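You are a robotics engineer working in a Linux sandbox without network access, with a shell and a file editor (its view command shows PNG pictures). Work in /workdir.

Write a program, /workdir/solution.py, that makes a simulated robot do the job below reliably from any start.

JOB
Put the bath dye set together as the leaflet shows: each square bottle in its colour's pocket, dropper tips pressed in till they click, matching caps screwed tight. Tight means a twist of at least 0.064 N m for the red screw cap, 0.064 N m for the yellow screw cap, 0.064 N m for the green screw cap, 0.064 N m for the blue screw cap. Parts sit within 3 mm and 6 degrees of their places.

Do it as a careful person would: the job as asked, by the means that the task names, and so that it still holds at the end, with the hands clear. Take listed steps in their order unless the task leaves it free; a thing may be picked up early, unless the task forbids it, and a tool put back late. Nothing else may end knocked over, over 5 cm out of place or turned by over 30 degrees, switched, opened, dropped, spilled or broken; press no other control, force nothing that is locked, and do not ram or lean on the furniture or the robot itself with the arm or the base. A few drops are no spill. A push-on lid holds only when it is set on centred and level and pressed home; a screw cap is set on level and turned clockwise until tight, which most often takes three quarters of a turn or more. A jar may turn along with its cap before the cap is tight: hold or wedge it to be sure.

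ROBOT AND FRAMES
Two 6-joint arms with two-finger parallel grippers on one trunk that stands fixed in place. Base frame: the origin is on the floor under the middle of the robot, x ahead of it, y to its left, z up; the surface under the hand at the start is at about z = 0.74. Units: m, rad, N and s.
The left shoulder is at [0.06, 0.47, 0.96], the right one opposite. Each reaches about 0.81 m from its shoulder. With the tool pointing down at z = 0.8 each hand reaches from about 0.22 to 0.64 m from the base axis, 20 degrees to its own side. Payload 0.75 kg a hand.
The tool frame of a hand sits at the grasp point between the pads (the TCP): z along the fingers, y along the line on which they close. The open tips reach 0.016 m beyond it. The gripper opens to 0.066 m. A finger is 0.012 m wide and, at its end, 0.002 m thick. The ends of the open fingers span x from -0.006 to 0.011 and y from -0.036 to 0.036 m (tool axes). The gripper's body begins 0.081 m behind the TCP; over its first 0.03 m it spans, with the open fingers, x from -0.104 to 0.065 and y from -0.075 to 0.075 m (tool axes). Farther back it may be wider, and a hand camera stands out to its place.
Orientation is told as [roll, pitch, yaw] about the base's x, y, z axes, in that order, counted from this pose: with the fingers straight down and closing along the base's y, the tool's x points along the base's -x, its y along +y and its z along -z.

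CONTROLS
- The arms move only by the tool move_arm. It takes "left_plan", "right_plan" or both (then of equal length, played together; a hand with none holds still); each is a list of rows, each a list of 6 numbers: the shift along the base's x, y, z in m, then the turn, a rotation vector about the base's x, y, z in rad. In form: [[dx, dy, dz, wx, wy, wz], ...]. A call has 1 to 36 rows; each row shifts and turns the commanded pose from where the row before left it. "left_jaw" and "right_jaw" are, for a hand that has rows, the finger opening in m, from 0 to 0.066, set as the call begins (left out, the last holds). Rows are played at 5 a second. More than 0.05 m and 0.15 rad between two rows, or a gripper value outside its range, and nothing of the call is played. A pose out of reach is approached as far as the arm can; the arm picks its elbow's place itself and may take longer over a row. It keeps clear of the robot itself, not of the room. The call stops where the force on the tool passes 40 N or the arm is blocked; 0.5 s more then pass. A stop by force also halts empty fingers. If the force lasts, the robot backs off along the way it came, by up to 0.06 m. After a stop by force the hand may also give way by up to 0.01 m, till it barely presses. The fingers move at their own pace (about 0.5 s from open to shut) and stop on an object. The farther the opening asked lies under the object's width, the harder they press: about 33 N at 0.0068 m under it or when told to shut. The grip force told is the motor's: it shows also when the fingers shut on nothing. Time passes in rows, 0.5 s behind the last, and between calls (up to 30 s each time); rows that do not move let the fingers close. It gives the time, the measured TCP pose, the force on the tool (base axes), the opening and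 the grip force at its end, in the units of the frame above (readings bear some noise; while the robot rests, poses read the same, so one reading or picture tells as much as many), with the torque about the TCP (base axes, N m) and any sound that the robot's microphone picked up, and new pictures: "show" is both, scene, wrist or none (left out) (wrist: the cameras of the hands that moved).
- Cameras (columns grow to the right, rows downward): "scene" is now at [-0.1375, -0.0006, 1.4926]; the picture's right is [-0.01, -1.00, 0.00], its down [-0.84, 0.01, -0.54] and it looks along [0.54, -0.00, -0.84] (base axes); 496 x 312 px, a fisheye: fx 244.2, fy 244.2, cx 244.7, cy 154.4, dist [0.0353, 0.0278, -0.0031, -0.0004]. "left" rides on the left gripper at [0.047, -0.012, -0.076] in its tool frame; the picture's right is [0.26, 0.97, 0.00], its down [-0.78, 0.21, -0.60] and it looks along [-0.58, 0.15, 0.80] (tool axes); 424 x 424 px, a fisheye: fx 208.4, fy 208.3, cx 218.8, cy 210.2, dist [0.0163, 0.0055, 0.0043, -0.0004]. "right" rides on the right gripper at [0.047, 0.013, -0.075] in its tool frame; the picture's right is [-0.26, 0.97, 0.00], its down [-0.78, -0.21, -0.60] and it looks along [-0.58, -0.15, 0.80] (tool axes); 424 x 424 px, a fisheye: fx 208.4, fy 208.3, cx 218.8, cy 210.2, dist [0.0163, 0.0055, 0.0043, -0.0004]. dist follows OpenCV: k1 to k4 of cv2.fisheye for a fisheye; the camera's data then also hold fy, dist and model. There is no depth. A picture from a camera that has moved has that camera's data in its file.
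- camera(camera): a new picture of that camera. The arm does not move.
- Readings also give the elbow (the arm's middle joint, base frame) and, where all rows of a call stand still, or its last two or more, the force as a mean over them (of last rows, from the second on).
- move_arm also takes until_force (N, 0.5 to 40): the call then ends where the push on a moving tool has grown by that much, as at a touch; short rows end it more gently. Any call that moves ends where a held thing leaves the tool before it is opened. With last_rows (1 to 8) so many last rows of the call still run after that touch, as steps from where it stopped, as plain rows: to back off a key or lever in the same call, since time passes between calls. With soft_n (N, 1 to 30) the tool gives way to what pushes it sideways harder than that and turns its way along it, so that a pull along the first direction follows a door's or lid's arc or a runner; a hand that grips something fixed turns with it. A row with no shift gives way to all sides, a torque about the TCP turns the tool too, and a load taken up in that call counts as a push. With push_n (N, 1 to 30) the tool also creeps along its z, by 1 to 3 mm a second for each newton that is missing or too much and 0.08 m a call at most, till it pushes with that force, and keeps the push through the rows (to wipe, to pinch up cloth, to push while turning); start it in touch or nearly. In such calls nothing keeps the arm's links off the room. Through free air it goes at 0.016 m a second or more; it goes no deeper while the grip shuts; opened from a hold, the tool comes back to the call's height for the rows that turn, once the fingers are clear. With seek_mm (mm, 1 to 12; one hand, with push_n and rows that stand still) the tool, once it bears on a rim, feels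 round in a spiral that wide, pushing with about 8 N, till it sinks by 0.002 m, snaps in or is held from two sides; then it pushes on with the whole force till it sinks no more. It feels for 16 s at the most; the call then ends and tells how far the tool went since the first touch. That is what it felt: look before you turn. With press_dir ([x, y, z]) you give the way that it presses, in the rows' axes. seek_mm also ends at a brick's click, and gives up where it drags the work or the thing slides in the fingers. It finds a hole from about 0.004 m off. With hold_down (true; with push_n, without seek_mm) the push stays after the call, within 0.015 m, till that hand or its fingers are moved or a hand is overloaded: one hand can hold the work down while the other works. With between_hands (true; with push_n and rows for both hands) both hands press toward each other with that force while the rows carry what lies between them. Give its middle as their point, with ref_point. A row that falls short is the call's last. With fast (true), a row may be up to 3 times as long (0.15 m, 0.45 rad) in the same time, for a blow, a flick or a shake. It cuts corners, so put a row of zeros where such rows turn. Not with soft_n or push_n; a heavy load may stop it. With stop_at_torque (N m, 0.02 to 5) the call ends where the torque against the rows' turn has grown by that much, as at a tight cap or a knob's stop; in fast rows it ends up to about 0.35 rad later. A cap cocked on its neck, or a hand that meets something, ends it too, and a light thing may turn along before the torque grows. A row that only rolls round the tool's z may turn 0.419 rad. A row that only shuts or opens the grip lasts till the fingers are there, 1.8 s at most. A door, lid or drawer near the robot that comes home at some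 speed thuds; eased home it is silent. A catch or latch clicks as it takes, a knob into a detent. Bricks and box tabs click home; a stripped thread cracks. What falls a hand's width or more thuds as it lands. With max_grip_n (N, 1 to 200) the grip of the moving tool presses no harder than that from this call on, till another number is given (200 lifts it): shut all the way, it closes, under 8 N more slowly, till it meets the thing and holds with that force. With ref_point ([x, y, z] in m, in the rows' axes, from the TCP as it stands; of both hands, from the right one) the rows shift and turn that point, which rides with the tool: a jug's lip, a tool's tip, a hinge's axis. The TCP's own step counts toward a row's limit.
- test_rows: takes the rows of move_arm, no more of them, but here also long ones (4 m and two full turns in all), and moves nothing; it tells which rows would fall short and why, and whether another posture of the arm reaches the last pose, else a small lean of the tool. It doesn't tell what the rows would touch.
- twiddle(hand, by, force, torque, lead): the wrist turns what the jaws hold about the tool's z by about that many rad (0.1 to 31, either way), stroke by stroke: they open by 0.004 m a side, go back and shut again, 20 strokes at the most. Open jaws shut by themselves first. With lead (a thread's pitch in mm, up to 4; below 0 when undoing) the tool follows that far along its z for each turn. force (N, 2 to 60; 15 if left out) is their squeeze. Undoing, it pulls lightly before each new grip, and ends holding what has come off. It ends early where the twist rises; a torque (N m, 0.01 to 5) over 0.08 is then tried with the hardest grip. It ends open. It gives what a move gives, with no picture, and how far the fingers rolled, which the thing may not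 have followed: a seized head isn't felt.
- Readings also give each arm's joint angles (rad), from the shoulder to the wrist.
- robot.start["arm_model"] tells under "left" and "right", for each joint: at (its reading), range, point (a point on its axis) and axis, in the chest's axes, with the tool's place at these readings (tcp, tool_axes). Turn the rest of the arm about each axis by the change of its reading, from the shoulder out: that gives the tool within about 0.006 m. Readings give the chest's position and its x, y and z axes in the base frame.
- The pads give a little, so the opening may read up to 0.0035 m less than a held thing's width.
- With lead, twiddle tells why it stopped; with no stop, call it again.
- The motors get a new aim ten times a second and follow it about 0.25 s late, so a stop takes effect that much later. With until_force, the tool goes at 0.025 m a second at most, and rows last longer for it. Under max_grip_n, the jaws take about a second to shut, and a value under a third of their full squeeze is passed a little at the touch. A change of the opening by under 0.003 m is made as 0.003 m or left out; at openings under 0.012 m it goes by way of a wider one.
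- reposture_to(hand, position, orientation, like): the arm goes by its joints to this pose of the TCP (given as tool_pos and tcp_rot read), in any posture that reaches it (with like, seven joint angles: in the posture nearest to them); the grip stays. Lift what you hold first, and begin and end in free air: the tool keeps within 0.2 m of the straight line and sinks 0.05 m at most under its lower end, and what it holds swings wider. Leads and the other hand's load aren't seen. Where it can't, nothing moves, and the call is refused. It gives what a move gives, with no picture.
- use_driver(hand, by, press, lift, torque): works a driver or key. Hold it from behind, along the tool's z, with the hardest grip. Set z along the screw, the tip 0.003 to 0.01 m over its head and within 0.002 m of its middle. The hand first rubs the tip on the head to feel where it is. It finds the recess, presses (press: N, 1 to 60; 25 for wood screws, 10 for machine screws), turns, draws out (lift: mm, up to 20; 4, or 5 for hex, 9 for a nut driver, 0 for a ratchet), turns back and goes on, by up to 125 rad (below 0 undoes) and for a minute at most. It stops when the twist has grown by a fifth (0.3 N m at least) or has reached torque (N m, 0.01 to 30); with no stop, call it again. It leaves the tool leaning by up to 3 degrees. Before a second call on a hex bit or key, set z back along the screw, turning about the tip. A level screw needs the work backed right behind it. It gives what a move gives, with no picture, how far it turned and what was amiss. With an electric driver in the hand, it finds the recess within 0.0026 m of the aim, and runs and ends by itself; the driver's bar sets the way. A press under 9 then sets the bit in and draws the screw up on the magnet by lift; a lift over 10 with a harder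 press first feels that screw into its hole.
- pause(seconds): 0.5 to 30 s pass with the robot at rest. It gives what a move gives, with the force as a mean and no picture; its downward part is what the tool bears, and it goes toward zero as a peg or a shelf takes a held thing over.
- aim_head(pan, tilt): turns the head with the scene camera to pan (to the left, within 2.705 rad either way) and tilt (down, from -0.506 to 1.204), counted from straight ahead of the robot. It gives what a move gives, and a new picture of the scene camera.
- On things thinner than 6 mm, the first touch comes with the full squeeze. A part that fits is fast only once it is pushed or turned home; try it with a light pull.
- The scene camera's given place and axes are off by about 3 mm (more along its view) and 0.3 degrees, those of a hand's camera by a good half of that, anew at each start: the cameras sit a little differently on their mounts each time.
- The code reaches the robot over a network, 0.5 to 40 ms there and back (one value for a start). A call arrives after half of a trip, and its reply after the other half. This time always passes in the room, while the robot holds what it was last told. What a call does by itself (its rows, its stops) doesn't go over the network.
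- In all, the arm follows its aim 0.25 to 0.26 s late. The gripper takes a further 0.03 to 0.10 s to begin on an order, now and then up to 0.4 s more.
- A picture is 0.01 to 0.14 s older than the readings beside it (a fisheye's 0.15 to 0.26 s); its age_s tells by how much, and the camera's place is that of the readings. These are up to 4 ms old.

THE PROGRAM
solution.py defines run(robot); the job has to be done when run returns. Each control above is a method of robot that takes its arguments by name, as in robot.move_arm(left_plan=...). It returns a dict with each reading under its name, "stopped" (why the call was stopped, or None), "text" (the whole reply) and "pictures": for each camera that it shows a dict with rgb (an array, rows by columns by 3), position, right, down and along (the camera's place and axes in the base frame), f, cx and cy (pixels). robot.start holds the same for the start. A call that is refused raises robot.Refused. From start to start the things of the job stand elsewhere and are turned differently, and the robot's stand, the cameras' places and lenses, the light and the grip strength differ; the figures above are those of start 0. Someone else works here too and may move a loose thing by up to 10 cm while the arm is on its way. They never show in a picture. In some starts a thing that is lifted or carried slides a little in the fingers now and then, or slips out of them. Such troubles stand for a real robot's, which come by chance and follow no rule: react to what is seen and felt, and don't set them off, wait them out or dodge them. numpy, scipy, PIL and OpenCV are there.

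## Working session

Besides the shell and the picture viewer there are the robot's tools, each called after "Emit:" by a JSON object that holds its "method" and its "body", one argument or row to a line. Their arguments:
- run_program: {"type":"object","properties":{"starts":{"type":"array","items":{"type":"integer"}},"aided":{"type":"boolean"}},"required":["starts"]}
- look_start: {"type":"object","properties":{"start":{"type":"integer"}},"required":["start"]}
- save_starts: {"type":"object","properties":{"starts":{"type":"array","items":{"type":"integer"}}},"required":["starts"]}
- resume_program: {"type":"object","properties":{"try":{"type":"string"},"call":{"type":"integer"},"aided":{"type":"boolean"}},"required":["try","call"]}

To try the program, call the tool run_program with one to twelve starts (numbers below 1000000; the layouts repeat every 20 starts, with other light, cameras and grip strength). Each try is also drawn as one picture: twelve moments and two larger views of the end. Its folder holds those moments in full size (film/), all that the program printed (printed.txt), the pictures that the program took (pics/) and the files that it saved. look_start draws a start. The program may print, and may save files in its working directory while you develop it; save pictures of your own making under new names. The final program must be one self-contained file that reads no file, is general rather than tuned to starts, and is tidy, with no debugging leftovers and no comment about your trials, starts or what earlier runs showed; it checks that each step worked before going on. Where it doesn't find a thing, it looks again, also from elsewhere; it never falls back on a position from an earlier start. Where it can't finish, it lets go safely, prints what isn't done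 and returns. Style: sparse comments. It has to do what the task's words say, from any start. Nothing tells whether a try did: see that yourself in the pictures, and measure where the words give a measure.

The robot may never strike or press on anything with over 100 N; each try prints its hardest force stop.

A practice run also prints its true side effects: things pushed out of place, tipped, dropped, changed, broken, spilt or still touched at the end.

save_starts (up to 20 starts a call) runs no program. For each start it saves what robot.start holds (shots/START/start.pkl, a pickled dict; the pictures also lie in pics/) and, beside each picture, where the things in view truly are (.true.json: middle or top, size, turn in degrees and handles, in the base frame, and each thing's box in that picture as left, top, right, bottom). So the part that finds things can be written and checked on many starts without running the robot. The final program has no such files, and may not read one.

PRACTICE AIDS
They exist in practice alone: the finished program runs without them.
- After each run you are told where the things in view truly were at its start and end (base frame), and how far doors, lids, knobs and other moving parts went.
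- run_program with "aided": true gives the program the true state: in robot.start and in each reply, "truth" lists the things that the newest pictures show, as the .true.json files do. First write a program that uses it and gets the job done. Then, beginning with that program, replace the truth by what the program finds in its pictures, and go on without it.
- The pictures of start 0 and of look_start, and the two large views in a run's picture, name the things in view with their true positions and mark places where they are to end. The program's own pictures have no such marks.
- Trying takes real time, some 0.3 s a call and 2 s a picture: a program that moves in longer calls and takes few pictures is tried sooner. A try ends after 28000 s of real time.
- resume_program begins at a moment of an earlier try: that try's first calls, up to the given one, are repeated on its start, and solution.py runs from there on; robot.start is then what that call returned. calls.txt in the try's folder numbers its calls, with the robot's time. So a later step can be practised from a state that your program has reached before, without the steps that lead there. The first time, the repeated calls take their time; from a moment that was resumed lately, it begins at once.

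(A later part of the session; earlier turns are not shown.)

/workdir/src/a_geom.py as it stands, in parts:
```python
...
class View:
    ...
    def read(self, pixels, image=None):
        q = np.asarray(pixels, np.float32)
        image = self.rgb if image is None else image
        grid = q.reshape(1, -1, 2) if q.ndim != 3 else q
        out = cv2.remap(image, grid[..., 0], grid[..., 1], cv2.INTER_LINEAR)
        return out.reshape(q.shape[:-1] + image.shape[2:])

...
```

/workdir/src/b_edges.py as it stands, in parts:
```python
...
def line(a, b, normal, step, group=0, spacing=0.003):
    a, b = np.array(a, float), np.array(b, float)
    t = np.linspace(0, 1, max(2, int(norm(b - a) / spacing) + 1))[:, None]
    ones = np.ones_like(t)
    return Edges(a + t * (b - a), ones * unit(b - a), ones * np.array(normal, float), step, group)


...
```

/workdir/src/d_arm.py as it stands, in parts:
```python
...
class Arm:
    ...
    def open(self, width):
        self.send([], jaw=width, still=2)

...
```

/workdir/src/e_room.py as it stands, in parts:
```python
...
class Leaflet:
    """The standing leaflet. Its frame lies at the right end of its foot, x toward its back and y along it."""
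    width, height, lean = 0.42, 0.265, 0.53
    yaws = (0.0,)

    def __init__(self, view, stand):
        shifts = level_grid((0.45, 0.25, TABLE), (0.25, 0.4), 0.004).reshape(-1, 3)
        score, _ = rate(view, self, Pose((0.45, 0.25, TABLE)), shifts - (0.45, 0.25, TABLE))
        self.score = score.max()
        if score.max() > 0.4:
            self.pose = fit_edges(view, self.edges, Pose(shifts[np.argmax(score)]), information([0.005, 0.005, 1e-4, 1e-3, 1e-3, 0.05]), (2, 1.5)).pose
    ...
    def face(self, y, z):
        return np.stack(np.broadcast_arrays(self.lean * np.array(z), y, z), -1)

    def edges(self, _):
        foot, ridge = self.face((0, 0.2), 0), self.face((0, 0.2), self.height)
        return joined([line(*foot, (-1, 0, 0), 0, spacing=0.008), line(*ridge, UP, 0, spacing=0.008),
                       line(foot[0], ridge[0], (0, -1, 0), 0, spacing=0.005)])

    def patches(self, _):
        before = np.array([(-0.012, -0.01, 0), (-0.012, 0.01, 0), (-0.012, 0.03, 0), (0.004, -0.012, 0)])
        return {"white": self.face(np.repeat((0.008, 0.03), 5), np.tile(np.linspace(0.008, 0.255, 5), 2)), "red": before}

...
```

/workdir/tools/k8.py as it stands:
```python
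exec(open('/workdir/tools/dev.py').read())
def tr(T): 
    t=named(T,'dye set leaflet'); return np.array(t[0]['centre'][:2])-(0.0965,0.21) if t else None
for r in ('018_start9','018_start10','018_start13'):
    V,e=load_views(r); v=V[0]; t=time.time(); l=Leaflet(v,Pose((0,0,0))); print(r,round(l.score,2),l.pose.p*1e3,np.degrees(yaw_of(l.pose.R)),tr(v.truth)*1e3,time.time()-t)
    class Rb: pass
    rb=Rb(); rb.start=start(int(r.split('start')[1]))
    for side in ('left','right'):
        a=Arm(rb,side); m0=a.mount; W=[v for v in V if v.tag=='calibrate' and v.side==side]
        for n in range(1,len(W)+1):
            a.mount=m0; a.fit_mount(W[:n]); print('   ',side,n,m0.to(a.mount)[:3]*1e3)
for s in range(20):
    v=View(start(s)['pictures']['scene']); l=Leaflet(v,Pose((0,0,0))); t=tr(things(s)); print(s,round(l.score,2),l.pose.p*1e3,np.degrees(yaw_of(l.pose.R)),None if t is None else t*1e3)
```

View /workdir/view/f.png

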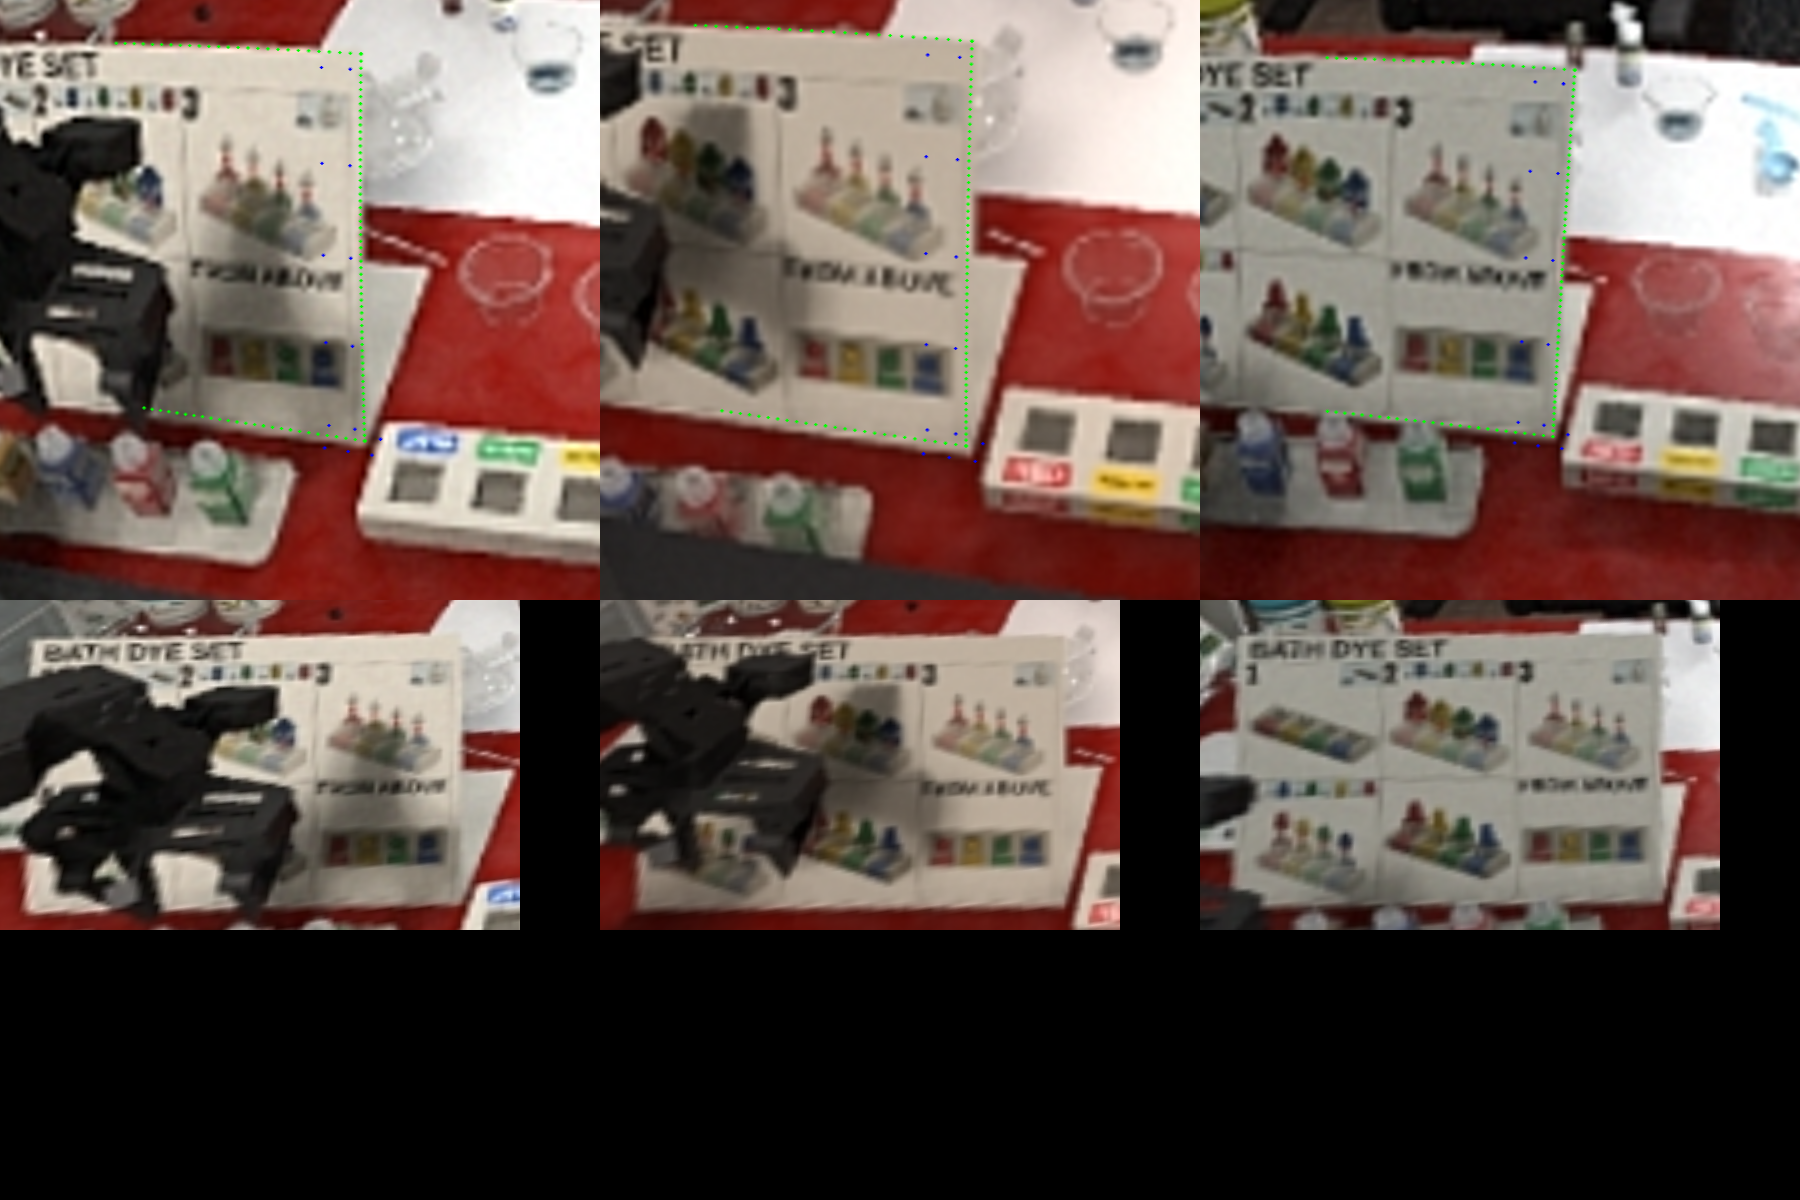

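```bash
cd /workdir && python3 - <<'E'
s=open('src/e_room.py').read()
s=s.replace('0.42, 0.265, 0.53','0.42, 0.265, 0.555')
s=s.replace('''                       line(foot[0], ridge[0], (0, -1, 0), 0, spacing=0.005)])''','''                       line(foot[0], ridge[0], (0, -1, 0), 0, spacing=0.008), line(foot[0], (0.19, 0, 0), (0, -1, 0), 0, spacing=0.006)])''')
s=s.replace('''        before = np.array([(-0.012, -0.01, 0), (-0.012, 0.01, 0), (-0.012, 0.03, 0), (0.004, -0.012, 0)])
        return {"white": self.face(np.repeat((0.008, 0.03), 5), np.tile(np.linspace(0.008, 0.255, 5), 2)), "red": before}''','''        return {"white": self.face(0.008, np.linspace(0.01, 0.25, 7)), "dim": self.face(np.linspace(0.03, 0.12, 7), 0.06),
                "red": np.array([(-0.012, y, 0) for y in (-0.01, 0.01, 0.03, 0.05)])}''')
open('src/e_room.py','w').write(s)
E
python3 tools/k8.py | grep -v "left\|right"
```

```text
018_start9 0.78 [373.48 322.79 740.  ] -0.3380325881638057 [368.5 320. ] 0.459242582321167
018_start10 0.74 [319.6  216.45 740.  ] -0.08313081227576856 [318.5 220. ] 0.1745007038116455
018_start13 0.79 [527.03 176.1  740.  ] -0.059471239308753844 [518.5 170. ] 0.19045567512512207
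0 0.63 [362.23 272.48 740.  ] 0.41849931011237496 None
1 0.61 [426.82 265.83 740.  ] -0.0875470324337769 None
2 0.71 [363.67 117.23 740.  ] -0.24518060863192698 None
3 0.63 [420.09 177.31 740.  ] -0.21785086119161415 None
4 0.66 [361.55 274.49 740.  ] -0.17718813642791034 None
5 0.49 [477.59 179.27 740.  ] 0.14612757889254052 None
6 0.39 [-40. 140. 740.] 0.0 None
7 0.71 [308.22 118.8  740.  ] 0.4841124782515158 None
8 0.77 [316.1 276.1 740. ] -0.0547728172862449 None
9 0.71 [372.71 323.09 740.  ] 0.0531783613689164 None
10 0.76 [322.87 217.4  740.  ] 0.2277320587075062 None
11 0.79 [319.57 327.04 740.  ] 0.028307540368750325 None
12 0.42 [437.07 -49.52 740.  ] 0.023819520624785106 None
13 0.39 [-40. 140. 740.] 0.0 None
14 0.58 [420.68 273.04 740.  ] -0.32681928166511853 None
15 0.64 [421.91 172.01 740.  ] -0.07585874065760419 None
16 0.65 [471.38 172.17 740.  ] -0.3309414950440872 None
17 0.48 [477.09 192.2  740.  ] -0.002104819988769974 None
18 0.54 [373.59 280.4  740.  ] -0.04504936729192442 None
19 0.45 [426.61 -50.03 740.  ] -0.9294093740060919 None
```

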